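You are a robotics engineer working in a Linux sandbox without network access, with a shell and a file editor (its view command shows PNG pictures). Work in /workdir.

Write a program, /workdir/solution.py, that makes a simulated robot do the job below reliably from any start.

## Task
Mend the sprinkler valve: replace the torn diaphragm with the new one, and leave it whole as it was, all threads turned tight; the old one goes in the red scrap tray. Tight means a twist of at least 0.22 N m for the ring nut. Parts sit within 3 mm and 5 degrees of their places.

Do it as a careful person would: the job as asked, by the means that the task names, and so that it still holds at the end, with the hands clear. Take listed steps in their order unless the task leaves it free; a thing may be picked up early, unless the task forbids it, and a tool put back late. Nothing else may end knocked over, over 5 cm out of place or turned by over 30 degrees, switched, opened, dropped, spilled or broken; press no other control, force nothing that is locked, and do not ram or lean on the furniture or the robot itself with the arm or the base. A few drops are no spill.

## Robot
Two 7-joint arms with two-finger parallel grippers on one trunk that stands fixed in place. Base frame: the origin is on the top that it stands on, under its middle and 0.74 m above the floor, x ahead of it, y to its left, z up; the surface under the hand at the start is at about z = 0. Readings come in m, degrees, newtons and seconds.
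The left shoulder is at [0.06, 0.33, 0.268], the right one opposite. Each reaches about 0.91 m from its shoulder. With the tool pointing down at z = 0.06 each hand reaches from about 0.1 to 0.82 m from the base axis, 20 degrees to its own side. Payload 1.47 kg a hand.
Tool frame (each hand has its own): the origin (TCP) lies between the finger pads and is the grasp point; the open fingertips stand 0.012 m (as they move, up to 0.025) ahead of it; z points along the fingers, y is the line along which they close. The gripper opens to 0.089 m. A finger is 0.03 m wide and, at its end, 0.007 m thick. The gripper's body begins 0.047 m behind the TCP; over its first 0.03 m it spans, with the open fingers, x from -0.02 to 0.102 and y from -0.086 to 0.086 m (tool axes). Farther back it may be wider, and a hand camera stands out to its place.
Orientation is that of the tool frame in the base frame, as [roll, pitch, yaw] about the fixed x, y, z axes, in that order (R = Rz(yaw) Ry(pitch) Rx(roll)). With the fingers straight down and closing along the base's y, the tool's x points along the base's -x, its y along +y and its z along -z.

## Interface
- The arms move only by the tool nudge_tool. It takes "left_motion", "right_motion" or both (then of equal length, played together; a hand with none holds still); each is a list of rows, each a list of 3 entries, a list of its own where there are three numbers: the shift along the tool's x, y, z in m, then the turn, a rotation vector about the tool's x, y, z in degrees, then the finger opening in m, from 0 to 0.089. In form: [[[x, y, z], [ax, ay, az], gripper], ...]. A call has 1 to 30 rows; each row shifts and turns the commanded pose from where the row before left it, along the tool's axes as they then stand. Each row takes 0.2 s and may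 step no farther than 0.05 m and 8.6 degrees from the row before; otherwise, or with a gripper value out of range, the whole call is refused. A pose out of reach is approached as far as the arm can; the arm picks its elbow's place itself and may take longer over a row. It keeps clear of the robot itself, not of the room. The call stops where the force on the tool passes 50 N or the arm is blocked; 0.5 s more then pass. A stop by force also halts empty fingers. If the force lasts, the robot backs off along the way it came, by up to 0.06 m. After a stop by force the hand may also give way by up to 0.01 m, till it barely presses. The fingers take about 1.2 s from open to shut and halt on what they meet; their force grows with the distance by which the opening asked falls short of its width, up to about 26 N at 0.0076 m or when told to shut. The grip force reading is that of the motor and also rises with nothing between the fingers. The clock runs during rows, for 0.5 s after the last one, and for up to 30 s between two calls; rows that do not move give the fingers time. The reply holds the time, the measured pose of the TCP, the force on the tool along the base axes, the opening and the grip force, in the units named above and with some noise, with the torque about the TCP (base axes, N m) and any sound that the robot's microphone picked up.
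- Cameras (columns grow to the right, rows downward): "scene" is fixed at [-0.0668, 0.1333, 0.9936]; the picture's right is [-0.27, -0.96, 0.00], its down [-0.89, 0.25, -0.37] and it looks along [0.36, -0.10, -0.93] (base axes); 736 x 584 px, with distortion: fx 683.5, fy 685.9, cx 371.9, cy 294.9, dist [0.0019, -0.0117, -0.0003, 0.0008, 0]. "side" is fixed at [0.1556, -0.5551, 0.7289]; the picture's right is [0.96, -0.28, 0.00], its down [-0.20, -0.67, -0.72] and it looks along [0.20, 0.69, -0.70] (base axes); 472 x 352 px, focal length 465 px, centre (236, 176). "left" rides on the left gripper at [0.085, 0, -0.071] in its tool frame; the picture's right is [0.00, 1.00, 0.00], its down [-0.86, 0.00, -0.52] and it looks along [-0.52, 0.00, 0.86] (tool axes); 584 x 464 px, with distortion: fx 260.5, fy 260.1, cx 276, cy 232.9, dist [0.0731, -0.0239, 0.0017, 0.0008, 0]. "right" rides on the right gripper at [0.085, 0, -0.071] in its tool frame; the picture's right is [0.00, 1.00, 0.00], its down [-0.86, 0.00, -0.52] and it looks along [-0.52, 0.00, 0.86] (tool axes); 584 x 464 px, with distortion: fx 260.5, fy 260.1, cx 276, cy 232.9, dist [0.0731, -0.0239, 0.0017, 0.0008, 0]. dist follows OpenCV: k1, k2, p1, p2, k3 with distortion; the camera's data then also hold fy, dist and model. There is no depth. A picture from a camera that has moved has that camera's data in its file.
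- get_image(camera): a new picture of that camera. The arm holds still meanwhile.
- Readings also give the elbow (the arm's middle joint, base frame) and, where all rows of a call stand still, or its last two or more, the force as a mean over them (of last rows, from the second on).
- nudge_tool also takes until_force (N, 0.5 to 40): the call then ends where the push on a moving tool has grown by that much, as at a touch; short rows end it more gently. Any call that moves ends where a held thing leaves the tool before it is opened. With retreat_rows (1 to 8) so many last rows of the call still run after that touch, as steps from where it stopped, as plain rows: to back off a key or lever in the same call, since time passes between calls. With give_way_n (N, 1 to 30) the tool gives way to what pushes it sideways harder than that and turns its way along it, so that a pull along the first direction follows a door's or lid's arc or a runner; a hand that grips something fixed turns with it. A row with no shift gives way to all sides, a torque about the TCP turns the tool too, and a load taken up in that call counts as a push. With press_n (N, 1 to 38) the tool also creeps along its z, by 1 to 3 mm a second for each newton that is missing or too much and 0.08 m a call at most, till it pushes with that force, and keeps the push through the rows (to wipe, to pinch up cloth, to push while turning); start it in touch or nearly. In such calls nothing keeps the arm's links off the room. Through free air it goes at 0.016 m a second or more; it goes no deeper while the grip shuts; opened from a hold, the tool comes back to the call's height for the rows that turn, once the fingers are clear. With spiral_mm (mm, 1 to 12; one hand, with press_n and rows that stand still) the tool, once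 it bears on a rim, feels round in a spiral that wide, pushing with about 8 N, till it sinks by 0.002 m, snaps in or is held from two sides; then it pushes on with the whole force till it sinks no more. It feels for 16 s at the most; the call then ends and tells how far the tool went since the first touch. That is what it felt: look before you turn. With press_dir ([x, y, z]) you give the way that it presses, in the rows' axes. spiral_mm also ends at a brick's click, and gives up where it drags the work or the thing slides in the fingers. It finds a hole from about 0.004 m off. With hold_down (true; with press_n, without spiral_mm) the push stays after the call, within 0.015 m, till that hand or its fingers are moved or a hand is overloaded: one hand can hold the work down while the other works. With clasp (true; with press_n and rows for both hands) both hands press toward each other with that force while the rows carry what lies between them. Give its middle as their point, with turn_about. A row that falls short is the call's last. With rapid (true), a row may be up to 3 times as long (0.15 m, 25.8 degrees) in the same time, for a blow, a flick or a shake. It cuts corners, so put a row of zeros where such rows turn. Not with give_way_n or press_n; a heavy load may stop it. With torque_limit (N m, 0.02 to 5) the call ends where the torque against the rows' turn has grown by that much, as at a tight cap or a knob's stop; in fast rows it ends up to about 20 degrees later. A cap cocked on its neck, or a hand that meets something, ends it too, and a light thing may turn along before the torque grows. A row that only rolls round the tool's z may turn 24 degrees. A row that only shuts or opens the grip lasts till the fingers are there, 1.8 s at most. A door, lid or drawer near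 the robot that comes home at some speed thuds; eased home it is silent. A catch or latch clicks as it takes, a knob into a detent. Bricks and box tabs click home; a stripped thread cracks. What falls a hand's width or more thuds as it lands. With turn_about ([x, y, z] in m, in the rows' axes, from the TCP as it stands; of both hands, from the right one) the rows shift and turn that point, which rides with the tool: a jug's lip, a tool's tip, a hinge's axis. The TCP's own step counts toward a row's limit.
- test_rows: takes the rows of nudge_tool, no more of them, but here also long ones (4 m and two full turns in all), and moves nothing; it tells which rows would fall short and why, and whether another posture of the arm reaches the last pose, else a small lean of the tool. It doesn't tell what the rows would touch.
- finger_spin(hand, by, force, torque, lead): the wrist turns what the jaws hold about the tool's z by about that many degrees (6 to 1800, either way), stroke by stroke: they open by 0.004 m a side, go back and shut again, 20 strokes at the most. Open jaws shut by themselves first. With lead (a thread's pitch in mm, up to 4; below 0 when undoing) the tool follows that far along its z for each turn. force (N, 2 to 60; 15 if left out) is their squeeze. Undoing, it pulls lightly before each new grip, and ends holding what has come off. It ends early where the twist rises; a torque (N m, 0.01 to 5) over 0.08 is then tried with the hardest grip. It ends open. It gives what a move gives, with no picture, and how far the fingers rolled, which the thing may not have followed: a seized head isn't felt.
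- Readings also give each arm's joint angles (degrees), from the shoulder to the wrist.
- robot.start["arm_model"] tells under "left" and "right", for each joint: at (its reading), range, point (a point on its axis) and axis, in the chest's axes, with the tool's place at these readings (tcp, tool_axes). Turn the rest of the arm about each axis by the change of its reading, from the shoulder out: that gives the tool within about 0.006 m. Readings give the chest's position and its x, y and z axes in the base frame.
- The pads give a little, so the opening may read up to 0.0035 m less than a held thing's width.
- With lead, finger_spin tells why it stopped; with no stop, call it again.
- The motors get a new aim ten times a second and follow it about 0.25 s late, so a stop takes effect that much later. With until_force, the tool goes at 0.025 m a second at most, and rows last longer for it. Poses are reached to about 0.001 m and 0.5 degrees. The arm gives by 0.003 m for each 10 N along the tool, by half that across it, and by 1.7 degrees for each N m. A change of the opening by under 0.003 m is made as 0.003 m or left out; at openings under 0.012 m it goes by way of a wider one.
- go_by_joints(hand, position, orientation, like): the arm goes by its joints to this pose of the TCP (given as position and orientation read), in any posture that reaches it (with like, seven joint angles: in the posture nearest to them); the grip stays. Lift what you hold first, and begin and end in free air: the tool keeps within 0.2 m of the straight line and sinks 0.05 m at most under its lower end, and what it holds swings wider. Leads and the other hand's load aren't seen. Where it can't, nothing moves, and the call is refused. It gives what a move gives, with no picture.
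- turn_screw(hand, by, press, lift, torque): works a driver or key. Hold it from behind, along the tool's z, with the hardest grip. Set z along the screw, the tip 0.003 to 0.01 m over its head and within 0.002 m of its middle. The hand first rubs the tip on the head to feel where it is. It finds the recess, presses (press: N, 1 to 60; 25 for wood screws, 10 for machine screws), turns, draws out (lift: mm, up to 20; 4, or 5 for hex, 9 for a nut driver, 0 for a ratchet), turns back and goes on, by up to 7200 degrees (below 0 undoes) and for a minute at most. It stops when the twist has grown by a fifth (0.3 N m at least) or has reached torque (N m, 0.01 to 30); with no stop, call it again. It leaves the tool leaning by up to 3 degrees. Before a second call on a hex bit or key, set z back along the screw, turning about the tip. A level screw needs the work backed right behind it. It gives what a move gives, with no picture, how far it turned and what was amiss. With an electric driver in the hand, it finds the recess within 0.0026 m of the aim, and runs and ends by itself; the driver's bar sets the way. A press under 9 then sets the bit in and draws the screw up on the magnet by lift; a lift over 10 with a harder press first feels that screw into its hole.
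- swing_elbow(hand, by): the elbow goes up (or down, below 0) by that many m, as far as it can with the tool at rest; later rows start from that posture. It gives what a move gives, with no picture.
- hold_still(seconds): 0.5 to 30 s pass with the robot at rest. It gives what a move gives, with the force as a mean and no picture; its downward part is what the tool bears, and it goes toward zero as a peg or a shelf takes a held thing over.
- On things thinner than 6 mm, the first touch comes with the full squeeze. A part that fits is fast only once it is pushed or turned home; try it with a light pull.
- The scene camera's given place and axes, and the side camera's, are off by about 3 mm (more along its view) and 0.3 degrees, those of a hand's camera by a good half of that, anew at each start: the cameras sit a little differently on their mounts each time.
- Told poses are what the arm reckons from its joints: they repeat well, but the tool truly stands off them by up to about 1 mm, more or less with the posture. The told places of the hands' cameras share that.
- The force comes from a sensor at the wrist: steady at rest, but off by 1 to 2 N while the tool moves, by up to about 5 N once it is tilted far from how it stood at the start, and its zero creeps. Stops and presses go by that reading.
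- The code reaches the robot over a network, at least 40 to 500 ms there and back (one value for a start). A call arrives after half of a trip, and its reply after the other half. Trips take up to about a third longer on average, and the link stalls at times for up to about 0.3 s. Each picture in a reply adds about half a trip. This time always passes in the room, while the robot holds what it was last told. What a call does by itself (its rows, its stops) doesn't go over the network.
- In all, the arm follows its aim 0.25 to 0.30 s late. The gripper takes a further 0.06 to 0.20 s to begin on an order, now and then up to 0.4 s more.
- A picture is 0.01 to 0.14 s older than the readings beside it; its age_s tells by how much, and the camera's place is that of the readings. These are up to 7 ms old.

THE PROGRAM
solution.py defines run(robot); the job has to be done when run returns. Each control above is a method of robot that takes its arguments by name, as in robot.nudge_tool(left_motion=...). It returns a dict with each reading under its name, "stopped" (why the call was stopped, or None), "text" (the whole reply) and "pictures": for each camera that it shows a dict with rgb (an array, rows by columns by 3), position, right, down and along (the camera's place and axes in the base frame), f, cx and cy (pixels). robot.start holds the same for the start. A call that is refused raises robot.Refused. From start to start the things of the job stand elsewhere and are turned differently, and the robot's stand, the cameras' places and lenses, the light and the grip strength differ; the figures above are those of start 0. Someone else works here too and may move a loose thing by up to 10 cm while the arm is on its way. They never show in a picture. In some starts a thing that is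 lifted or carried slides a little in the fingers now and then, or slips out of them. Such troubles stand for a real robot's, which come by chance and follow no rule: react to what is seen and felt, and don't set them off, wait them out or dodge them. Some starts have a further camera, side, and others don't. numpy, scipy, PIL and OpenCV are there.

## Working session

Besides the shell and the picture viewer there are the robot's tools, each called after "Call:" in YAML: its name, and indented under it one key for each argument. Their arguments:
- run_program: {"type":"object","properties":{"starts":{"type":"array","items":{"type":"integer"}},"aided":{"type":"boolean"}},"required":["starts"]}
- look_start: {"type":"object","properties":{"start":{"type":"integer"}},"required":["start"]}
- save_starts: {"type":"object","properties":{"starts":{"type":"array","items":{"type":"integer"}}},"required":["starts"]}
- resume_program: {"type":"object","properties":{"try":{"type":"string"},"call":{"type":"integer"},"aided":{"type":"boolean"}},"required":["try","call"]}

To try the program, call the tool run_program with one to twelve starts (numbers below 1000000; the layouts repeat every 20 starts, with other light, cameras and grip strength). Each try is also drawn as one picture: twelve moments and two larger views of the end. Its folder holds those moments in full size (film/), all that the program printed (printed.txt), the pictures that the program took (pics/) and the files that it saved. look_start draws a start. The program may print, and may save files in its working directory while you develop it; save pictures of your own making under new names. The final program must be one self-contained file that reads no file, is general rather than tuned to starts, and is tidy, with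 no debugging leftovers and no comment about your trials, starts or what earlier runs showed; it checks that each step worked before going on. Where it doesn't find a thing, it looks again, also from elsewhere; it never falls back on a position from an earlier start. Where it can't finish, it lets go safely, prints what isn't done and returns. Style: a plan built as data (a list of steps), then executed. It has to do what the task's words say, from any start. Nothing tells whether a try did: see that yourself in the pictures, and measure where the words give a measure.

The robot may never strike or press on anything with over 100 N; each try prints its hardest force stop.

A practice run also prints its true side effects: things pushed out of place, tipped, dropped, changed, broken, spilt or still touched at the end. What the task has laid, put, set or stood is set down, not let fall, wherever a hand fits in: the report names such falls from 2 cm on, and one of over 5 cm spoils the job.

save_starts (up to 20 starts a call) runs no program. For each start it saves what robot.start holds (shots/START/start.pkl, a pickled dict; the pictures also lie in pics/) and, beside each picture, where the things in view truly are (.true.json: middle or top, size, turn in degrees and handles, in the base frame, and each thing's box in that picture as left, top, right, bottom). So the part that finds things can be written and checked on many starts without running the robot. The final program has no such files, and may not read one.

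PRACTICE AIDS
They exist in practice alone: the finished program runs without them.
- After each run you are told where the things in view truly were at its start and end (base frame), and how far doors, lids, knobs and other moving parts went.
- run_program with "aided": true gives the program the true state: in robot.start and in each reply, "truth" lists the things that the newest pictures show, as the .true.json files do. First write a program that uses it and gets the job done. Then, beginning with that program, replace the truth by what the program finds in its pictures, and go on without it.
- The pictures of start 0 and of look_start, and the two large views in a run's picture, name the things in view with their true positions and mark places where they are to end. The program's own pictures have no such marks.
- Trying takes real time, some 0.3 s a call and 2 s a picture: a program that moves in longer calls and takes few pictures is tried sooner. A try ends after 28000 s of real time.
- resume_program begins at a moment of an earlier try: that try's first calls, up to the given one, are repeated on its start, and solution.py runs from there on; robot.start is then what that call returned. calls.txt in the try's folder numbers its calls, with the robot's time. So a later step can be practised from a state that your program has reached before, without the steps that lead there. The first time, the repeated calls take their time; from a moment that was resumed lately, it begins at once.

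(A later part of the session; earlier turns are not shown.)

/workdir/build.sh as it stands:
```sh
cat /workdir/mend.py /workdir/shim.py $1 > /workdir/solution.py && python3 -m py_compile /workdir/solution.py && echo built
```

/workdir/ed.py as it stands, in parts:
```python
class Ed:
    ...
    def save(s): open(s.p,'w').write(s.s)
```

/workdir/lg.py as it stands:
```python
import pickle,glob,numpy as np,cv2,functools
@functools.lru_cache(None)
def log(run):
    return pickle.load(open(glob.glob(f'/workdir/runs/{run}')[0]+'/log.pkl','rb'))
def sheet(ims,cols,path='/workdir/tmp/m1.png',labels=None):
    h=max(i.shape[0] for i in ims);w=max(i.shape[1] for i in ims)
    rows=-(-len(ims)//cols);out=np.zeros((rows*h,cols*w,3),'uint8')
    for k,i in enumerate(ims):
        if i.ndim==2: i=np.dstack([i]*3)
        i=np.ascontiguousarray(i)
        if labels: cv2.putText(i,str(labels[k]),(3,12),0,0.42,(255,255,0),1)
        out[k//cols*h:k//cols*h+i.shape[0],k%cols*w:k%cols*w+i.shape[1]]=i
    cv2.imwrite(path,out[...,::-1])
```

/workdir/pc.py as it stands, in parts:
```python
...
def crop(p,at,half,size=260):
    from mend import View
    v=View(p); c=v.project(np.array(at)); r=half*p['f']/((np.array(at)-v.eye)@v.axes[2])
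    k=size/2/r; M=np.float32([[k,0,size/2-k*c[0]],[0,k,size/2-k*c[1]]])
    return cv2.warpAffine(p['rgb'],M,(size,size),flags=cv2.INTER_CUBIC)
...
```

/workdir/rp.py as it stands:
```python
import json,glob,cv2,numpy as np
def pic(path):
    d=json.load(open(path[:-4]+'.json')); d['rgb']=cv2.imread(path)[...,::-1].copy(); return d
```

```bash
cd /workdir && sed -n 830,1219p mend.py; cat shim.py; cat inject.py; cat ts.sh tt.sh
```

```text
    def reach_into_valve(self, part):
        self.use(self.main)
        hand = self.hand
        goal = self.approach([self.grip_pose(part, np.clip(hand.pose.heading, *self.stroke))], 0.02, part.grip.opening)
        if not goal:
            raise Retry("the hand cannot get over the valve")
        part.fallen = self.feel_down(goal)
        return goal

    def grips(self, part):
        """The poses from which the hand could take a part on the table, the best first."""
        hand, along = self.hand, azimuth(-part.axes[:, 2])
        if part.lying and part is not self.things["torn diaphragm"]:
            yield from self.with_room(self.righting_grips(part), part.grip.opening, part)
        for skew in (0, 20, -20, 45, -45, 70, -70, 90) if part.lying else (0,):
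            headings = hand.headings(part.place, *((along + skew, 180) if part.lying else (part.heading, 15)))
            for barely, lean in itertools.product((False, True), (0, 20, -20, 32, -32)):
                goals = [self.grip_pose(part, heading, lean) for heading in headings]
                yield from self.with_room(goals, part.grip.opening, part, barely)

    def righting_grips(self, part):
        """Poses that take a lying part from its top end, so that leaning the other way stands it up."""
        upside_down = part.axes[2, 2] < -0.9
        headings = self.hand.headings(part.place, azimuth(-part.axes[:, 2]), 30 if upside_down else 360)
        return [self.grip_pose(part, heading, RIGHTING_LEANS[0]) for heading in headings]

    def reach_for(self, part):
        """Bring the open fingers down around a part on the table, looking again on the way."""
        for hand in sorted(self.hands, key=lambda hand: hand is not self.hand):
            self.use(hand)
            goal = self.approach(self.grips(part), 0.05, part.grip.opening)
            if goal:
                break
        else:
            self.use(self.main)
            part.misses.append(part.middle())
            part.lost = True
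            raise Retry("no hand can get at it")
        expected = replace(part)
        seen = self.spot(part, hand.view())
        shift = part.middle() - expected.middle()
        alike = abs(part.axes[:, 2] @ expected.axes[:, 2]) > 0.9
        if part.fallen and (not seen or 0.006 * (not part.misses) <= np.linalg.norm(shift) < 0.025):
            shift = np.zeros(3)     # what rests on something seems to shift when it is seen aslant
        elif not (seen and alike and np.linalg.norm(shift) < 0.006):
            raise Retry("it is not where it was")
        part.place, part.axes, part.lost = expected.place + shift, expected.axes, False
        goal = goal._replace(place=goal.place + shift)
        blocked = self.feel_down(goal)
        if not part.fallen:
            quality, place, _ = hand.view().fit(part.shape, part.place, part.axes)
            if blocked or quality < 0.3 or np.linalg.norm(place - part.place) > 0.004:
                part.lost = part.fallen = True
                hand.follow([goal.raised(0.05)], step=0.01)
                raise Retry("it is not between the fingers")
            if not goal.lean:
                self.centre_in_fingers(part, goal)
        return goal

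    def centre_in_fingers(self, part, goal):
        """Where there is room, squeeze the part once crosswise, which brings it to the middle of the pads."""
        hand = self.hand
        for angle in sorted((90, -90), key=lambda angle: angle * (goal.heading - hand.outward(goal.place))):
            sweep = between(goal, goal._replace(heading=goal.heading + angle), 1.0, 10.0)
            if len(self.with_room(sweep, part.grip.opening, part)) == len(sweep) and hand.reaches(sweep[-1:]):
                hand.roll_to(sweep[-1])
                if hand.grip(part):
                    part.place = part.place + hand.axes[:, 1] * FLAT * (hand.axes[:, 1] @ (hand.place - part.place))
                hand.set_opening(part.grip.opening)
                hand.roll_to(goal)
                return

    def let_go(self, rise=0.045):
        """Open the fingers on a part that has been set down, and rise from it."""
        hand, part = self.hand, self.hand.load
        hand.set_opening(part.grip.opening)
        axes, hand.load = hand.load_pose()[1], None
        part.axes = turn("z", azimuth(axes[:, 0])) if axes[2, 2] > 0.5 else axes
        hand.follow([hand.pose.raised(rise)], step=0.015)

    def free_spots(self, part):
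        """Places with room for the part, within easy reach, those near the hand first."""
        radius = np.abs(corners_of(part.shape)[:, 0]).max()
        heights = self.heights(0.0)
        room, headroom = depth_inside(heights == 0) - radius, depth_inside(heights < 0.07)
        usable = (room > 0.02) & (GRID[..., 0] > 0.1) & (distance_from(np.zeros(3)) > 0.15)
        for hand in self.hands:
            distance = distance_from(SHOULDERS[hand.name])
            usable &= (distance > 0.26) & (distance < 0.64) if hand in (self.main, self.hand) else distance > 0.2
        lanes = [np.linspace(self.valve.place, thing.place, 8) for thing in (self.tray, self.things["new diaphragm"])]
        aside = np.min([distance_from(point) for point in np.vstack(lanes)], axis=0)
        cost = (distance_from(self.hand.place) - 4 * np.minimum(room, 0.06) - 2 * np.minimum(headroom, 0.14)
                - 2 * np.minimum(aside, 0.07) - 2 * np.minimum(distance_from(self.valve.place), 0.2))
        cost[~usable] = np.inf
        while np.isfinite(cost.min()):
            place = GRID[np.unravel_index(np.argmin(cost), cost.shape)]
            cost[distance_from(place) < 0.03] = np.inf
            yield place

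    def put_poses(self, part):
        """Poses that set the load on a free spot. What stays lying is laid so that it can be stood up from there."""
        hand = self.hand
        for place in self.free_spots(part):
            goals = [self.put_pose(place, heading) for heading in hand.headings(place)]
            goals = [goal for goal in goals if hand.at_ease(goal)
                     and ((goal.axes() @ hand.load_axes)[2, 2] > 0.5 or self.can_right(part, goal))]
            yield from self.with_room(goals, part.grip.opening)[:3]

    def can_right(self, part, goal):
        hand = self.hand
        laid = replace(part, place=goal.place + goal.axes() @ hand.load_foot, axes=goal.axes() @ hand.load_axes)
        grips = [grip.raised(0.002) for grip in self.righting_grips(laid)
                 if abs(grip.heading - hand.outward(grip.place)) < 60 and hand.at_ease(grip)]
        return any(hand.reaches([grip.raised(0.1), grip]) for grip in self.with_room(grips, part.grip.opening))

    def put_down(self, part):
        """Set the held part on a free spot of the table."""
        hand = self.hand
        goal = self.approach(self.put_poses(part), 0.02, part.grip.opening)
        if not goal:
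            raise GiveUp("there is no free spot for it")
        if hand.lower(goal) > 0.013:
            self.table.bare &= distance_from(goal.place) > 0.04
            self.table.top = self.table.top & (distance_from(goal.place) > 0.04)
            raise Retry("something is in the way on the table")
        part.place, part.heading, part.misses = hand.load_pose()[0] * FLAT, goal.heading, []
        self.let_go()
        seen = self.spot(part, hand.view())
        part.fallen = not seen or part.lying
        if not seen:
            raise Retry("it does not stand where it was put")

    # The steps of the plan

    def survey(self):
        """Find the valve, the tray and the new diaphragm, map the table, and choose the hand for the work."""
        def overviews():
            yield View(self.robot.start["pictures"]["scene"])
            for hand in self.hands:
                self.rest(hand)
            yield self.scene()
            for hand in self.hands:
                for x, y, twist in ((0.28, 0.12, 120), (0.28, -0.1, 120), (0.3, -0.1, 20), (0.2, -0.1, -70)):
                    place = np.array([x, y * hand.side, 0.38])
                    route = [Pose(place, hand.outward(place) - hand.side * twist)]
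                    if hand.reaches(route):
                        hand.follow(route)
                        yield hand.view()
                self.rest(hand)

        wanted = [self.valve, self.tray, self.things["new diaphragm"]]
        for count, view in enumerate(overviews(), 1):
            for thing in wanted:
                if thing.lost:
                    self.spot(thing, view)
            self.table.add(view, ROBOT + self.solids())
            if count > 1 and not any(thing.lost for thing in wanted):
                break
        else:
            raise GiveUp("the valve, the tray and the new diaphragm were not all found")
        self.put_valve_at(self.valve.place)

        def ease(hand):
            distances = [np.linalg.norm(thing.place - SHOULDERS[hand.name]) for thing in wanted]
            valve, tray, new = (min(distance - 0.2, 0.75 - distance) for distance in distances)
            return min(valve, tray, max(new, 0.025))

        self.main = self.hand = max(self.hands, key=ease)
        for hand in self.hands:
            if count > 2:
                self.rest(hand)

    def centre_on_valve(self):
        """Look at the valve from two sides, feel its axis by gripping the nut, and calibrate the camera on it."""
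        hand, nut = self.hand, self.nut
        outward = hand.outward(nut.place)
        for low, high in ((-112, 112), (-135, 45), (-45, 135), (-70, 70), (-135, -15), (15, 135)):
            sweep = [self.grip_pose(nut, outward + twist) for twist in np.linspace(low, high, 16)]
            if (len(self.with_room([pose.raised(0.02) for pose in sweep], 0.089, nut)) == len(sweep)
                    and hand.reaches([sweep[-1].at(hand.place[2]), sweep[-1], sweep[0]])):
                break
        else:
            raise GiveUp("there is no room to turn the nut")
        self.stroke = first, last = outward + low, outward + high
        sightings = []
        for heading in (last, first):
            if not self.approach([self.grip_pose(nut, heading)], 0.085, 0.08):
                raise Retry("the hand cannot get over the valve")
            view = hand.view()
            quality, place, _ = view.fit(VALVE_TOP, self.valve.place, reach=0.022)
            if quality < 0.45:
                raise Retry("the valve does not show clearly")
            sightings.append((place[:2], hand.axes[:2, :2]))
            self.table.add(view, ROBOT + self.solids())
        equations = np.vstack([np.hstack([np.eye(2), axes]) for _, axes in sightings])
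        axis = np.linalg.solve(equations, np.concatenate([place for place, _ in sightings]))[:2]
        self.put_valve_at(np.append(axis, 0.0))
        touches = []
        for heading in (first + 90, first):
            goal = self.grip_pose(nut, heading)
            hand.roll_to(goal.at(hand.pose.place[2]))
            if hand.follow([goal], step=0.004, until_force=6) or not hand.grip(nut):
                hand.set_opening(0.08)
                raise Retry("the fingers did not close on the nut")
            touches.append((hand.axes[:2, 1], hand.axes[:2, 1] @ hand.place[:2]))
            hand.set_opening(nut.grip.opening)
        axis = np.linalg.solve(*map(np.array, zip(*touches)))
        self.put_valve_at(np.append(axis, 0.0))
        hand.camera_shift[:2] += np.mean([axes.T @ (axis - place) for place, axes in sightings], axis=0)

    def turn_nut(self, start, end, limit):
        """One stroke on the nut, following its thread. Tells whether the twist reached the limit."""
        hand, nut = self.hand, self.nut
        hand.set_opening(nut.grip.opening)
        hand.roll_to(self.grip_pose(nut, start))
        if not hand.grip(nut):
            hand.set_opening(nut.grip.opening)
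            raise Retry("the fingers did not close on the nut")
        goal = self.grip_pose(nut, end).raised(PITCH * (end - start) / 360)
        limited = hand.follow([goal], torque_limit=limit)
        height = nut.place[2] + PITCH * (hand.pose.heading - start) / 360
        nut.place = self.valve.place + np.clip(height, NUT_TIGHT_AT, nut.seat) * UP
        return limited

    def unscrew(self, nut):
        """Turn the nut stroke by stroke until it follows a light pull."""
        hand, (first, last) = self.hand, self.stroke
        if not nut.seated:
            return
        if hand.place[2] > 0.12:
            self.reach_into_valve(nut)
            if nut.fallen:
                raise Retry("the fingers did not get down around it")
        for _ in range(math.ceil(MOST_TURNING / (last - first))):
            self.turn_nut(first, last, 1.5)
            start, weight = hand.pose, hand.force[2]
            held = hand.follow([start.raised(0.004)], step=0.001, until_force=6) or hand.force[2] < weight - 3
            if not held and not hand.follow([start.raised(0.016)], step=0.002, until_force=6):
                nut.place = hand.place - (nut.grip.tips + fingertip(nut.grip.width)) * UP
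                hand.take_up(nut)
                return
            hand.follow([start], step=0.002, until_force=20)
        raise GiveUp("the nut does not come off")

    def set_aside(self, part):
        self.take(part)
        self.put_down(part)

    def scrap(self, part):
        """Set a part down in the tray."""
        tray = self.tray
        if part.lost:
            self.seek(part)
            if part.place[2] < 0.03 and np.all(abs(tray.axes.T @ (part.place - tray.place))[:2] < [0.042, 0.032]):
                return
        self.take(part)
        hand = self.hand
        if tray.lost:
            self.seek(tray)
        middle = tray.place + TRAY_FLOOR * UP
        goals = [self.put_pose(middle, heading) for heading in hand.headings(middle)]
        goal = self.approach(self.with_room(goals, part.grip.opening, tray), 0.07, part.grip.opening)
        if not goal:
            self.put_down(part)
            self.use(next(other for other in self.hands if other is not hand))
            raise Retry("this hand cannot reach the tray")
        if not self.spot(tray, hand.view()) or np.linalg.norm((tray.place - middle) * FLAT) > 0.015:
            raise Retry("the tray is not where it was")
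        middle = tray.place + TRAY_FLOOR * UP
        goal = self.put_pose(middle, goal.heading)
        hand.follow([goal.raised(0.04)], step=0.02)
        gap = hand.lower(goal)
        if gap > 0.013 or hand.view().share("red", middle, 0.028) < 0.8:
            hand.follow([goal.raised(0.07)], step=0.01)
            self.spot(tray, hand.view())
            raise Retry("it did not come down inside the tray")
        part.place = hand.load_pose()[0] - gap * UP
        self.let_go()
        if hand.view().fit(part.shape, part.place, part.axes)[0] < 0.4:
            part.lost = part.fallen = True
            raise Retry("it does not show in the tray")

    def insert(self, part):
        """Put a part in its seat on the valve."""
        self.take(part)
        if self.hand is not self.main or self.hand.pose.lean or part.fallen:
            self.put_down(part)
            self.use(self.main)
            raise Retry("it has to be taken anew, straight and by the main hand")
        hand, seat = self.hand, self.valve.place + part.seat * UP
        heading = hand.pose.heading
        if part is self.things["bonnet"]:       # it goes back turned as it was
            heading = nearest_turn(heading - azimuth(hand.load_pose()[1][:, 0]), np.mean(self.stroke))
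        goal = self.approach([self.put_pose(seat, np.clip(heading, *self.stroke))], 0.02, part.grip.opening)
        if not goal:
            raise Retry("the hand cannot get over the valve")
        gap = hand.lower(goal, beyond=0.008)
        if not -0.006 < gap < 0.0025 and not (0 < gap < 0.013 and hand.feel_in()):
            hand.follow([goal.raised(0.04)], step=0.005)
            self.put_down(part)
            raise Retry("it did not sink into its seat")
        part.place, part.seated = seat, True
        self.let_go(0.0 if part is self.nut else 0.045)

    def screw_on(self, nut):
        """Set the nut on its thread and turn it until the wrist feels that it is tight."""
        if not nut.seated or nut.place[2] > nut.seat - 0.0005:
            self.insert(nut)
        first, last = self.stroke
        for _ in range(math.ceil(MOST_TURNING / (last - first))):
            if self.turn_nut(last, first, 0.25) and self.nut_is_tight():
                if nut.place[2] < NUT_TIGHT_AT + PITCH:
                    return
                break
        self.unscrew(nut)
        self.put_down(nut)
        raise Retry("the nut did not run down its thread")

    def nut_is_tight(self):
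        hand = self.hand
        hand.set_opening(self.nut.grip.opening)
        hand.roll_to(self.grip_pose(self.nut, np.mean(self.stroke)))
        reply = hand.read(self.robot.finger_spin(hand=hand.name, by=60, force=25, lead=1000 * PITCH, torque=TIGHT))
        hand.find_aim([hand.pose])
        hand.opening = min(hand.width, 0.089)
        return "rose to the torque" in reply["text"]

    def withdraw(self):
        """Take the hand away, and see that the valve is whole."""
        hand = self.hand
        hand.set_opening(0.08)
        hand.follow([self.grip_pose(self.nut, hand.pose.heading).raised(0.085)], step=0.02)
        quality, place, _ = hand.view().fit(VALVE_TOP, self.valve.place)
        hand.follow([hand.pose.at(0.3)])
        if quality < 0.45 or np.linalg.norm(place - self.valve.place) > 0.003:
            raise GiveUp("the closed valve does not look as it did")

    def empty_hand(self):
        if self.hand.load:
            self.put_down(self.hand.load)

    def clear_hand(self):
        """Open the fingers and rise; what is still held is first lowered until it bears."""
        hand = self.hand
        if hand.load:
            hand.lower(hand.pose.at(0.03))
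            self.let_go(0.0)
        hand.set_opening(max(hand.opening, min(hand.width + 0.015, 0.089)))
        hand.follow([hand.pose.at(max(0.3, hand.place[2]))])

    # Doing a step until it has worked

    def recover(self, trouble):
        if isinstance(trouble, Stuck):
            self.shunned += [self.goal] if self.goal else []
            trouble.hand.back_out()
        elif isinstance(trouble, Slipped) and np.linalg.norm(trouble.part.place - self.valve.place) < 0.02:
            part = trouble.part     # it may have dropped into its seat, so it is felt for there first
            part.place, part.seated, part.lost = self.valve.place + part.seat * UP, True, False

    def do(self, action, name=None):
        trouble = None
        for _ in range(ATTEMPTS):
            try:
                self.recover(trouble)
                return getattr(self, action)(*([self.things[name]] if name else []))
            except Retry as error:
                trouble = error
                print(f"{describe(action, name)}: {trouble}; trying again")
        raise GiveUp(trouble)


def describe(action, name):
    return f"{action.replace('_', ' ')} {name or ''}".strip()


def run(robot):
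    job = Job(robot)
    for index, step in enumerate(PLAN):
        try:
            job.do(*step)
        except (GiveUp, robot.Refused) as trouble:
            for action in ("empty_hand", "clear_hand"):
                with contextlib.suppress(GiveUp, robot.Refused):
                    job.do(action)
            print(f"Stopped at '{describe(*step)}': {trouble}.")
            print("Not done: " + ", ".join(describe(*rest) for rest in PLAN[index:]) + ".")
            return
    print("The valve is mended and tight, and the torn diaphragm is in the scrap tray.")


# ---- debug shim (not part of the final program)
_clean_run = run
def _r(x, n=4): return np.round(np.array(x, float), n).tolist()
class _Spy:
    def __init__(s, robot):
        s.robot, s.start, s.Refused, s.n, s.clock, s.pics, s.truth = robot, robot.start, robot.Refused, 0, 0, 0, {}
    def __getattr__(s, name):
        f = getattr(s.robot, name)
        def call(**k):
            s.n += 1
            try: r = f(**k)
            except Exception as e:
                print('      #%d %s REFUSED %s' % (s.n, name, e)); raise
            s.clock = r.get('clock', s.clock)
            for t in r.get('truth', []):
                if 'centre' in t: s.truth[t['name']] = t
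            if name == 'test_rows':
                if 'every row' not in r['text']: print('      #%d test %s' % (s.n, ' '.join(r['text'].split())[:170]))
            elif name == 'get_image':
                print('      #%d pic %s' % (s.n, k['camera']), [(t['name'][-8:], t['centre'], t['tilt']) for t in r.get('truth', []) if 'centre' in t and t['name'] != 'leaflet'])
            else:
                h = k.get('hand') or ('left' if 'left_motion' in k else 'right')
                rows = k.get(h + '_motion', [])
                ex = [l for l in r['text'].split('\n') if l.strip() and not l.startswith(('clock', 'left', 'right', 'chest', 'stopped', 'truth'))]
                print('      #%d t%.0f %s %dr %s p%s w%.4f F%s Tz%.2f j4,7 %s %s %s' % (s.n, s.clock, h[0], len(rows), {a: b for a, b in k.items() if 'motion' not in a} or '', r[h + '_position'], r[h + '_grip_width'], r[h + '_wrist_force'], r[h + '_torque'][2], [round(r[h + '_joint angles'][i]) for i in (3, 6)], (r['stopped'] or '')[:75], str(ex)[:300] if ex else ''))
            return r
        return call
def _trace(cls, name, show):
    f = getattr(cls, name)
    def g(self, *a, **k):
        r = f(self, *a, **k); print('   ', name, show(self, r, *a)); return r
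    setattr(cls, name, g)
def _name(job, t): return [n for n, x in job.things.items() if x is t][0]
def _setup():
    _trace(Job, 'spot', lambda s, r, t, v: (_name(s, t), r, None if t.place is None else _r(t.place)))
    _trace(Job, 'approach', lambda s, r, *a: r and (s.hand.name, _r(r.place), round(r.heading), round(r.heading - s.hand.outward(r.place)), r.lean))
    _trace(Hand, 'lower', lambda s, r, g, *a: ('gap %.1f' % (1000 * r), 'xy err', _r(1000 * (s.place - g.place)[:2], 1), 'foot', None if s.load_foot is None else _r(1000 * s.load_foot, 1)))
    _trace(Job, 'centre_on_valve', lambda s, r: (s.main.name, _r(s.valve.place), 'cam', _r(1000 * s.main.camera_shift, 1), _r(s.stroke, 0)))
    fit, search = View.fit, View.search
    def fit2(self, *a, **k):
        r = fit(self, *a, **k)
        if not getattr(self, 'busy', 0): print('    fit Q%.2f' % r[0], _r(r[1]), 'shift', _r(1000 * (r[1] - a[1]), 1))
        return r
    def search2(self, thing, *a):
        self.busy = 1; r = search(self, thing, *a); self.busy = 0
        print('    search', thing.colour, [('%.2f' % x[0], _r(x[1], 3), _r(x[2][:, 2], 1)) for x in sorted(r, key=lambda x: -x[0])[:3]]); return r
    View.fit, View.search = fit2, search2
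    do = Job.do
    def do2(self, *a):
        print('STEP', a, 'call', self.robot.n, 't', self.robot.clock)
        try: return do(self, *a)
        finally:
            if a[0] in ('centre_on_valve', 'scrap'):
                cv2.imwrite('map_%s.png' % a[0], cv2.resize(np.uint8(255 * np.sqrt(self.heights(0.0) / 0.28))[::-1, ::-1], None, fx=2, fy=2))
    Job.do = do2
def run(robot):
    import traceback, io, contextlib
    _setup()
    out = io.StringIO()
    try:
        with contextlib.redirect_stdout(out):
            try: _clean_run(_Spy(robot))
            except Exception: print('CRASH', traceback.format_exc())
    finally:
        open('trace.txt', 'w').write(out.getvalue())
        L = out.getvalue().split('\n')
        if 'CRASH' in out.getvalue(): print('\n'.join(L[-8:]))
        else: print('\n'.join(l[:150] for l in L if l and not l.startswith((' ', 'STEP'))))


# ---- practice only: let parts go in mid-carry to exercise the recovery code
import random
_P_DROP = 0.4
_state = dict(n=0, done=set(), step=None, rng=None)
_travel, _do0 = Hand.travel, Job.do
def _do(self, *a):
    _state['step'] = a
    return _do0(self, *a)
Job.do = _do
class _Dropper:
    def __init__(s, robot, hand, frac): s.robot, s.hand, s.frac, s.Refused = robot, hand, frac, robot.Refused
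    def __getattr__(s, name): return getattr(s.robot, name)
    def nudge_tool(s, **k):
        key = s.hand.name + '_motion'; rows = [list(r) for r in k[key]]
        n = max(1, int(s.frac * len(rows))); rows = rows[:n + 1]
        rows[-1][2] = min(0.089, s.hand.width + 0.008)
        s.robot.nudge_tool(**{key: rows})
        s.robot.hold_still(seconds=0.5)
        r = dict(s.robot.nudge_tool(**{key: [[[0, 0, 0], [0, 0, 0], 0.0]]})); r['stopped'] = 'test drop'
        print('DROP', _state['step'], 'at', r[s.hand.name + '_position'])
        return r
def _travel2(self, route):
    if _state['rng'] is None: _state['rng'] = random.Random(str(self.robot.start['left_position']))
    if self.load and _state['step'] not in _state['done']:
        _state['done'].add(_state['step'])
        if _state['rng'].random() < _P_DROP:
            real = self.robot; self.robot = _Dropper(real, self, _state['rng'].random())
            try: return _travel(self, route)
            finally: self.robot = real
    return _travel(self, route)
Hand.travel = _travel2
#!/bin/sh
# ts.sh RUN from-regex nlines [name-regex] : very short trace
sed -n "/$2/,\$p" runs/$1/trace.txt | grep -v " test " | python3 -c "
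import sys,re
name='${4:-zzz}'
for l in sys.stdin:
    l=l.rstrip()
    m=re.match(r' *#(\d+) pic (\w+) (.*)',l)
    if m:
        l='#%s pic %s %s'%(m[1],m[2][0],[t[1:] for t in eval(m[3]) if re.search(name,t[0])])
    l=re.sub(r'stopped in row (\d+).*',r'STOP\1',l).replace('j4,7 ','').replace(', ',',').replace(',[0.0,0.0,1.0]','').replace(\"{'until_force': \",'{uf').replace('; trying again','')
    l=re.sub(r' Tz\S+','',l)
    print(l.strip()[:${5:-150}])
" | head -$3
#!/bin/sh
# tt.sh RUN 'from-regex' nlines : short trace
sed -n "/$2/,\$p" runs/$1/trace.txt | sed -E "s/\('rap tray[^)]*\)//; s/stopped in row ([0-9]+).*/STOP \1/; s/j4,7 //; s/\{'until_force': ([0-9]+)\}/uf\1/; s/\{'torque_limit': ([0-9.]+)\}/tl\1/; s/^ +/ /; s/, \[0.0, 0.0, 1.0\]//g; s/, /,/g" | cut -c1-${4:-170} | head -$3
```

```bash
cd /workdir && sh build.sh
```

```text
built
```

Call:
run_program:
  starts: [37,21,23,27,30,32,24]
  aided: true

```text
start 37: the program ran to its end; ended at 408 s after 208 calls; force stops 0; side effects: none; picture: runs/022_start37/film.png
truly, at the start (base frame, m): new diaphragm middle [0.061, -0.209, 0.014], turned 3.0 degrees; valve bonnet middle [0.18, 0.07, 0.107], turned -90.0 degrees; ring nut middle [0.18, 0.07, 0.082], turned -90.0 degrees; red scrap tray top [0.24, -0.2, 0.004], turned -90.0 degrees; leaflet middle [0.391, 0.101, 0.133], turned -96.0 degrees; red scrap tray middle [0.24, -0.2, 0.013], turned -90.0 degrees
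truly, at the end (base frame, m): new diaphragm middle [0.18, 0.07, 0.084], turned -177.0 degrees; valve bonnet middle [0.18, 0.069, 0.107], turned -90.0 degrees; ring nut middle [0.18, 0.07, 0.082], turned 79.0 degrees; torn diaphragm middle [0.241, -0.2, 0.018], turned -90.0 degrees; red scrap tray top [0.24, -0.2, 0.004], turned -90.0 degrees; leaflet middle [0.391, 0.101, 0.133], turned -96.0 degrees; red scrap tray middle [0.24, -0.2, 0.013], turned -90.0 degrees
insert new diaphragm: it has to be taken anew, straight and by the main hand; trying again
The valve is mended and tight, and the torn diaphragm is in the scrap tray.

start 21: the program ran to its end; ended at 435 s after 215 calls; force stops 0; side effects: none; picture: runs/022_start21/film.png
truly, at the start (base frame, m): new diaphragm middle [0.081, -0.055, 0.014], turned 25.0 degrees; valve bonnet middle [0.23, 0.02, 0.107], turned -90.0 degrees; ring nut middle [0.23, 0.02, 0.082], turned -90.0 degrees; red scrap tray top [0.29, -0.25, 0.004], turned -90.0 degrees; leaflet middle [0.461, 0.127, 0.133], turned -91.0 degrees; red scrap tray middle [0.29, -0.25, 0.013], turned -90.0 degrees
truly, at the end (base frame, m): new diaphragm middle [0.23, 0.02, 0.084], turned 26.0 degrees; valve bonnet middle [0.23, 0.021, 0.107], turned -91.0 degrees; ring nut middle [0.23, 0.02, 0.082], turned 81.0 degrees; torn diaphragm middle [0.291, -0.249, 0.018], turned -89.0 degrees; red scrap tray top [0.29, -0.25, 0.004], turned -90.0 degrees; leaflet middle [0.461, 0.127, 0.133], turned -91.0 degrees; red scrap tray middle [0.29, -0.25, 0.013], turned -90.0 degrees
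insert new diaphragm: it has to be taken anew, straight and by the main hand; trying again
insert spring: it is not where it was; trying again
insert spring: it has to be taken anew, straight and by the main hand; trying again
The valve is mended and tight, and the torn diaphragm is in the scrap tray.

start 23: the program ran to its end; ended at 432 s after 251 calls; force stops 0; side effects: none; picture: runs/022_start23/film.png
truly, at the start (base frame, m): new diaphragm middle [0.126, -0.197, 0.014], turned 17.0 degrees; valve bonnet middle [0.23, 0.12, 0.107], turned -90.0 degrees; ring nut middle [0.23, 0.12, 0.082], turned -90.0 degrees; red scrap tray top [0.127, 0.087, 0.004], turned -96.0 degrees; leaflet middle [0.464, 0.17, 0.133], turned -94.0 degrees
truly, at the end (base frame, m): valve bonnet middle [0.23, 0.12, 0.107], turned -90.0 degrees; ring nut middle [0.23, 0.12, 0.082], turned 135.0 degrees; torn diaphragm middle [0.126, 0.087, 0.018], turned -90.0 degrees; red scrap tray top [0.127, 0.087, 0.004], turned -96.0 degrees; red scrap tray middle [0.127, 0.087, 0.013], turned -96.0 degrees; leaflet middle [0.464, 0.17, 0.133], turned -94.0 degrees
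insert new diaphragm: it has to be taken anew, straight and by the main hand; trying again
The valve is mended and tight, and the torn diaphragm is in the scrap tray.

start 27: the program ran to its end; ended at 378 s after 184 calls; force stops 0; side effects: none; picture: runs/022_start27/film.png
truly, at the start (base frame, m): new diaphragm middle [0.245, -0.023, 0.014], turned -110.0 degrees; valve bonnet middle [0.23, 0.17, 0.107], turned -90.0 degrees; ring nut middle [0.23, 0.17, 0.082], turned -90.0 degrees; red scrap tray top [0.114, -0.119, 0.004], turned -9.0 degrees; leaflet middle [0.475, 0.085, 0.133], turned -73.0 degrees
truly, at the end (base frame, m): new diaphragm middle [0.23, 0.17, 0.084], turned -110.0 degrees; valve bonnet middle [0.23, 0.17, 0.107], turned -90.0 degrees; ring nut middle [0.23, 0.17, 0.082], turned 76.0 degrees; torn diaphragm middle [0.115, -0.119, 0.018], turned -106.0 degrees; red scrap tray top [0.114, -0.119, 0.004], turned -9.0 degrees; leaflet middle [0.475, 0.085, 0.133], turned -73.0 degrees; red scrap tray middle [0.114, -0.119, 0.013], turned -9.0 degrees
The valve is mended and tight, and the torn diaphragm is in the scrap tray.

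start 30: the program ran to its end; ended at 415 s after 206 calls; force stops 0; side effects: none; picture: runs/022_start30/film.png
truly, at the start (base frame, m): new diaphragm middle [0.089, -0.048, 0.014], turned 15.0 degrees; valve bonnet middle [0.23, 0.17, 0.107], turned -90.0 degrees; ring nut middle [0.23, 0.17, 0.082], turned -90.0 degrees; red scrap tray top [0.202, -0.103, 0.004], turned 90.0 degrees; leaflet middle [0.453, 0.2, 0.133], turned -76.0 degrees; red scrap tray middle [0.202, -0.103, 0.013], turned 90.0 degrees
truly, at the end (base frame, m): new diaphragm middle [0.229, 0.17, 0.084], turned 15.0 degrees; valve bonnet middle [0.229, 0.17, 0.107], turned -91.0 degrees; ring nut middle [0.23, 0.17, 0.082], turned 61.0 degrees; torn diaphragm middle [0.204, -0.103, 0.018], turned -91.0 degrees; red scrap tray top [0.202, -0.103, 0.004], turned 90.0 degrees; leaflet middle [0.453, 0.2, 0.133], turned -76.0 degrees; red scrap tray middle [0.202, -0.103, 0.013], turned 90.0 degrees
insert new diaphragm: it is not where it was; trying again
insert new diaphragm: it has to be taken anew, straight and by the main hand; trying again
The valve is mended and tight, and the torn diaphragm is in the scrap tray.

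start 32: the program ran to its end; ended at 394 s after 208 calls; force stops 0; side effects: none; picture: runs/022_start32/film.png
truly, at the start (base frame, m): new diaphragm middle [0.327, 0.154, 0.014], turned -153.0 degrees; valve bonnet middle [0.23, 0.22, 0.107], turned -90.0 degrees; ring nut middle [0.23, 0.22, 0.082], turned -90.0 degrees; red scrap tray top [0.29, -0.05, 0.004], turned -90.0 degrees; leaflet middle [0.513, 0.301, 0.133], turned -86.0 degrees; red scrap tray middle [0.29, -0.05, 0.013], turned -90.0 degrees
truly, at the end (base frame, m): new diaphragm middle [0.23, 0.22, 0.084], turned -153.0 degrees; valve bonnet middle [0.231, 0.22, 0.107], turned -90.0 degrees; ring nut middle [0.23, 0.22, 0.082], turned -158.0 degrees; torn diaphragm middle [0.291, -0.05, 0.018], turned -90.0 degrees; red scrap tray top [0.291, -0.049, 0.004], turned -90.0 degrees; leaflet middle [0.513, 0.301, 0.133], turned -86.0 degrees; red scrap tray middle [0.291, -0.049, 0.013], turned -90.0 degrees
insert new diaphragm: it is not where it was; trying again
The valve is mended and tight, and the torn diaphragm is in the scrap tray.

start 24: the program ran to its end; ended at 393 s after 184 calls; force stops 0; side effects: none; picture: runs/022_start24/film.png
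truly, at the start (base frame, m): new diaphragm middle [0.143, 0.032, 0.014], turned -53.0 degrees; valve bonnet middle [0.23, 0.07, 0.107], turned -90.0 degrees; ring nut middle [0.23, 0.07, 0.082], turned -90.0 degrees; red scrap tray top [0.171, -0.208, 0.004], turned 108.0 degrees; leaflet middle [0.451, -0.006, 0.133], turned -108.0 degrees; red scrap tray middle [0.171, -0.208, 0.013], turned 108.0 degrees
truly, at the end (base frame, m): new diaphragm middle [0.23, 0.07, 0.084], turned -53.0 degrees; valve bonnet middle [0.23, 0.07, 0.107], turned -92.0 degrees; ring nut middle [0.23, 0.07, 0.082], turned 77.0 degrees; torn diaphragm middle [0.169, -0.209, 0.018], turned -91.0 degrees; red scrap tray top [0.171, -0.209, 0.004], turned 108.0 degrees; leaflet middle [0.451, -0.006, 0.133], turned -108.0 degrees; red scrap tray middle [0.171, -0.209, 0.013], turned 108.0 degrees
insert new diaphragm: it is not where it was; trying again
The valve is mended and tight, and the torn diaphragm is in the scrap tray.
```

View /workdir/runs/022_start24/film.png

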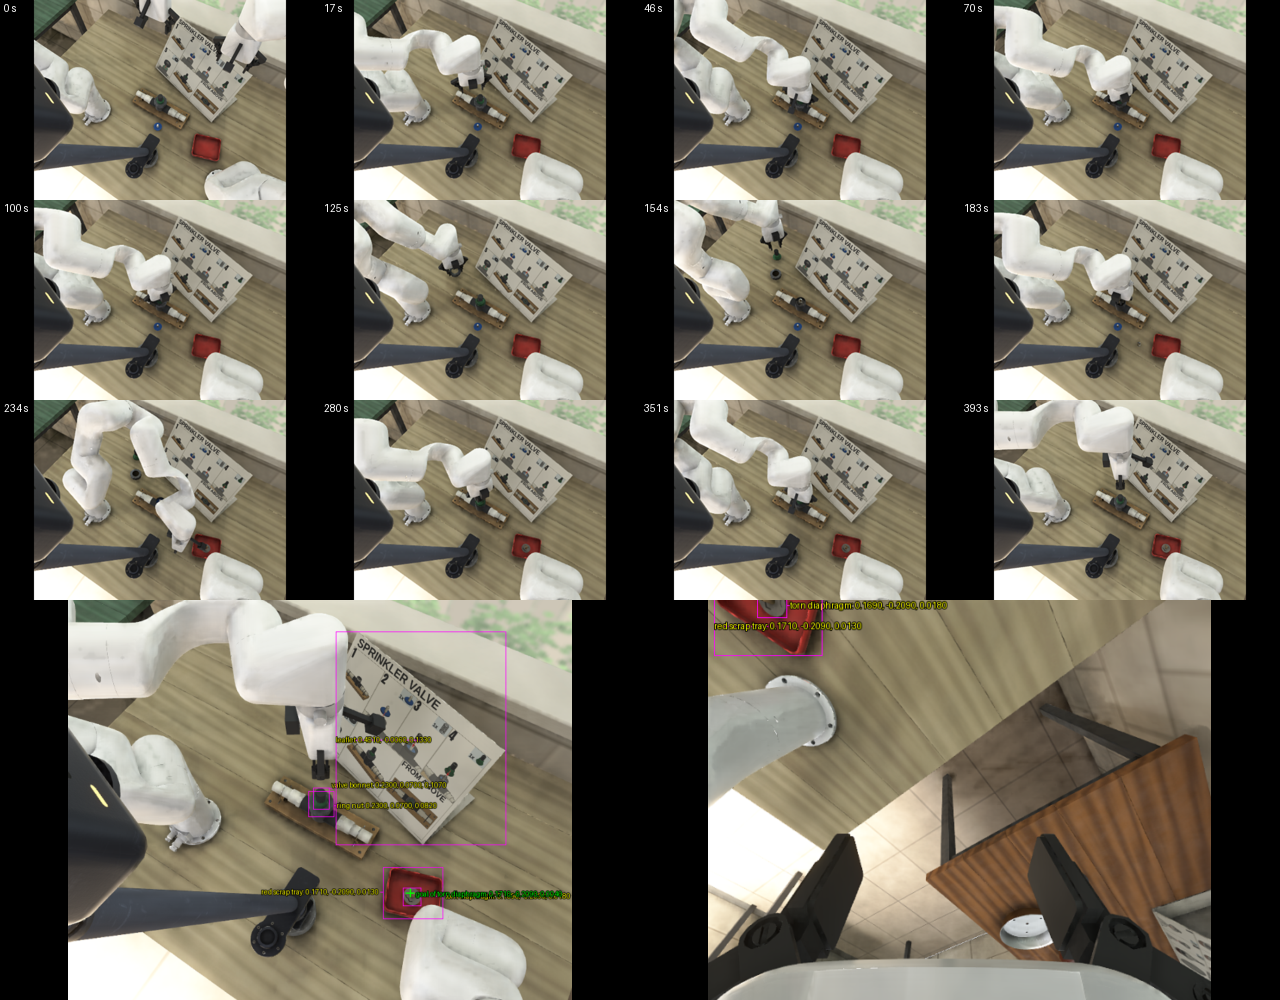

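```bash
cd /workdir && cat pc.py | head -40 && grep -n "pic\|STEP" runs/022_start24/trace.txt | cut -c1-140
```

```text
"""pc.py RUN calls x,y,z [half-size m] : crops of get_image pictures around a point -> tmp/m1.png"""
import sys,glob,numpy as np,cv2
from rp import pic
from lg import sheet
def files(run):
    calls=[int(l.split()[0]) for l in open(f'/workdir/runs/{run}/calls.txt') if 'get_image' in l]
    fs=sorted(glob.glob(f'/workdir/runs/{run}/pics/*.png'),key=lambda p:int(p.split('/')[-1].split('_')[0]))
    return dict(zip(calls,fs[-len(calls):]))
def crop(p,at,half,size=260):
    from mend import View
    v=View(p); c=v.project(np.array(at)); r=half*p['f']/((np.array(at)-v.eye)@v.axes[2])
    k=size/2/r; M=np.float32([[k,0,size/2-k*c[0]],[0,k,size/2-k*c[1]]])
    return cv2.warpAffine(p['rgb'],M,(size,size),flags=cv2.INTER_CUBIC)
if __name__=='__main__':
    ims=[];labs=[]
    a=sys.argv[1:]
    while a:
        run,calls,at,half=a[:4]; a=a[4:]
        F=files(run)
        for c in map(int,calls.split(',')):
            ims.append(crop(pic(F[c]),list(map(float,at.split(','))),float(half))); labs.append(f'{run[9:]}#{c}')
    sheet(ims,min(len(ims),5),labels=labs)
1:STEP ('survey', None) call 0 t 0
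10:      #3 pic scene [('iaphragm', [0.143, 0.032, 0.014], 0), ('e bonnet', [0.23, 0.07, 0.107], 0), ('ring nut', [0.23, 0.07, 0.082], 0)]
11:STEP ('centre_on_valve', None) call 3 t 9.7
15:      #8 pic left [('iaphragm', [0.143, 0.032, 0.014], 0), ('e bonnet', [0.23, 0.07, 0.107], 0), ('ring nut', [0.23, 0.07, 0.082], 0), ('
20:      #12 pic left [('iaphragm', [0.143, 0.032, 0.014], 0), ('e bonnet', [0.23, 0.07, 0.107], 0), ('ring nut', [0.23, 0.07, 0.082], 0), (
31:STEP ('unscrew', 'ring nut') call 20 t 44.9
61:STEP ('set_aside', 'ring nut') call 49 t 119.6
68:      #55 pic left [('iaphragm', [0.143, 0.032, 0.014], 0), ('e bonnet', [0.23, 0.07, 0.107], 0), ('ring nut', [0.328, 0.285, 0.01], 0)]
71:STEP ('set_aside', 'bonnet') call 55 t 130.7
84:      #67 pic left [('iaphragm', [0.143, 0.032, 0.014], 0), ('e bonnet', [0.428, 0.345, 0.032], 0), ('ring nut', [0.328, 0.285, 0.01], 0)
87:STEP ('set_aside', 'spring') call 67 t 153.8
99:      #78 pic left [('iaphragm', [0.143, 0.032, 0.014], 0), ('e spring', [0.12, -0.096, 0.013], 0), ('e bonnet', [0.428, 0.345, 0.032], 0
102:STEP ('scrap', 'torn diaphragm') call 78 t 175.1
110:      #86 pic left [('iaphragm', [0.143, 0.032, 0.014], 0), ('e spring', [0.12, -0.096, 0.013], 0), ('e bonnet', [0.428, 0.345, 0.032], 
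116:      #89 pic left [('iaphragm', [0.143, 0.032, 0.014], 0), ('e spring', [0.12, -0.096, 0.013], 0), ('e bonnet', [0.428, 0.345, 0.032], 
119:      #92 pic left [('iaphragm', [0.143, 0.032, 0.014], 0), ('e spring', [0.12, -0.096, 0.013], 0), ('e bonnet', [0.428, 0.345, 0.032], 
121:STEP ('insert', 'new diaphragm') call 92 t 199.6
124:      #95 pic left [('iaphragm', [0.143, 0.032, 0.014], 0), ('e spring', [0.12, -0.096, 0.013], 0), ('e bonnet', [0.428, 0.345, 0.032], 
130:      #98 pic left [('iaphragm', [0.143, 0.032, 0.014], 0), ('e spring', [0.12, -0.096, 0.013], 0), ('e bonnet', [0.428, 0.345, 0.032], 
134:      #100 pic left [('iaphragm', [0.143, 0.032, 0.014], 0), ('e spring', [0.12, -0.096, 0.013], 0), ('e bonnet', [0.428, 0.345, 0.032],
144:STEP ('insert', 'spring') call 107 t 222.3
147:      #110 pic left [('iaphragm', [0.229, 0.07, 0.084], 0), ('e spring', [0.12, -0.096, 0.013], 0), ('e bonnet', [0.428, 0.345, 0.032], 
151:      #112 pic left [('iaphragm', [0.229, 0.07, 0.084], 0), ('e spring', [0.12, -0.096, 0.013], 0), ('e bonnet', [0.428, 0.345, 0.032], 
165:STEP ('insert', 'bonnet') call 124 t 251.4
168:      #127 pic left [('iaphragm', [0.23, 0.07, 0.084], 0), ('e bonnet', [0.428, 0.345, 0.032], 0), ('ring nut', [0.328, 0.285, 0.01], 0)
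172:      #129 pic left [('iaphragm', [0.23, 0.07, 0.084], 0), ('e bonnet', [0.428, 0.345, 0.032], 0), ('ring nut', [0.328, 0.285, 0.01], 0)
186:STEP ('screw_on', 'ring nut') call 141 t 282.9
189:      #144 pic left [('iaphragm', [0.23, 0.07, 0.084], 0), ('e bonnet', [0.23, 0.07, 0.107], 0), ('ring nut', [0.328, 0.285, 0.01], 0)]
193:      #146 pic left [('iaphragm', [0.23, 0.07, 0.084], 0), ('e bonnet', [0.23, 0.07, 0.107], 0), ('ring nut', [0.328, 0.285, 0.01], 0)]
229:STEP ('withdraw', None) call 180 t 388.4
232:      #183 pic left [('iaphragm', [0.23, 0.07, 0.084], 0), ('e bonnet', [0.23, 0.07, 0.107], 0), ('ring nut', [0.23, 0.07, 0.082], 0), (
```

```bash
cd /workdir && python3 pc.py 022_start24 98,100 0.09,-0.02,0.01 0.09 022_start24 8 0.143,0.032,0.01 0.03 022_start24 89,92 0.17,-0.209,0.012 0.035 && ls start0/pics && python3 - <<'E'
from PIL import Image
im=Image.open('/workdir/runs/022_start24/pics/000_scene.png') if False else None
import glob
print(sorted(glob.glob('/workdir/runs/022_start24/pics/*.png'))[:6])
E
```

```text
000_left.json
000_left.png
000_right.json
000_right.png
000_scene.json
000_scene.png
000_side.json
000_side.png
['/workdir/runs/022_start24/pics/000_left.png', '/workdir/runs/022_start24/pics/000_right.png', '/workdir/runs/022_start24/pics/000_scene.png', '/workdir/runs/022_start24/pics/000_side.png', '/workdir/runs/022_start24/pics/004_scene.png', '/workdir/runs/022_start24/pics/010_left.png']
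```

View /workdir/tmp/m1.png

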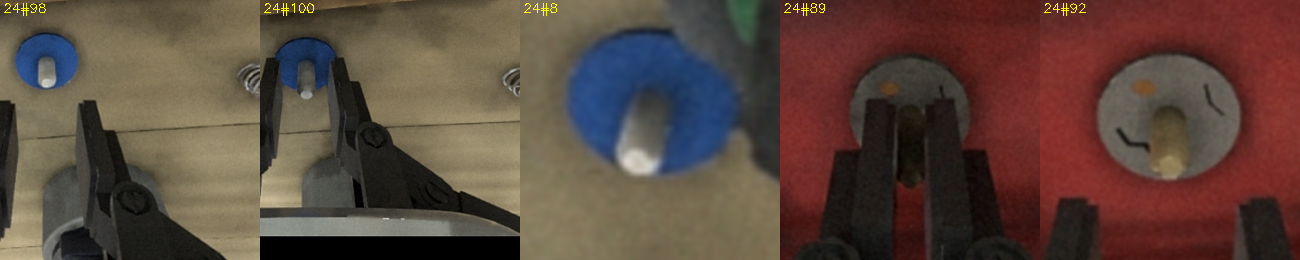

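```bash
cd /workdir && python3 - <<'E'
from PIL import Image
im=Image.open('/workdir/runs/022_start24/pics/004_scene.png')
print(im.size)
im.crop((360,40,680,400)).resize((960,1080),Image.BICUBIC).save('tmp/m2.png')
E
```

```text
(736, 584)
```

View /workdir/tmp/m2.png

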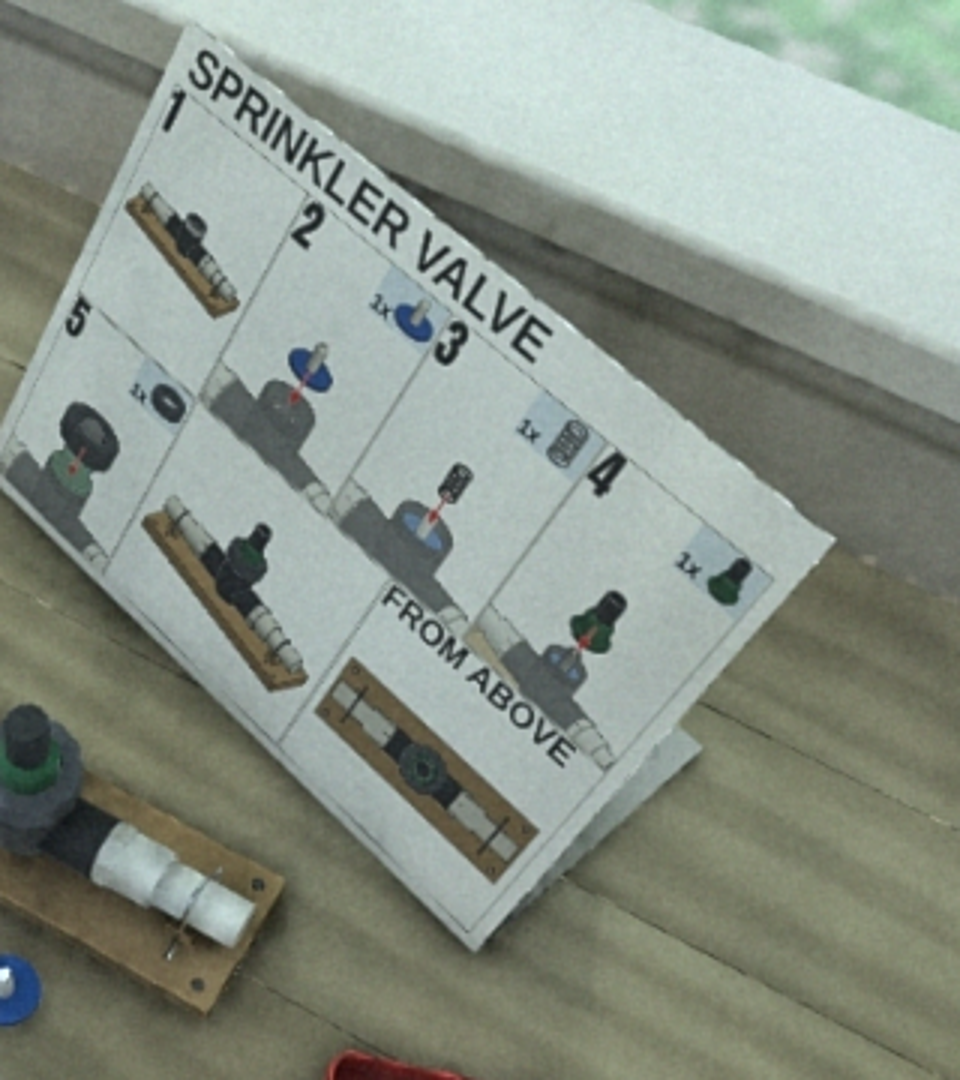

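```bash
cd /workdir && sh build.sh inject.py
```

```text
built
```

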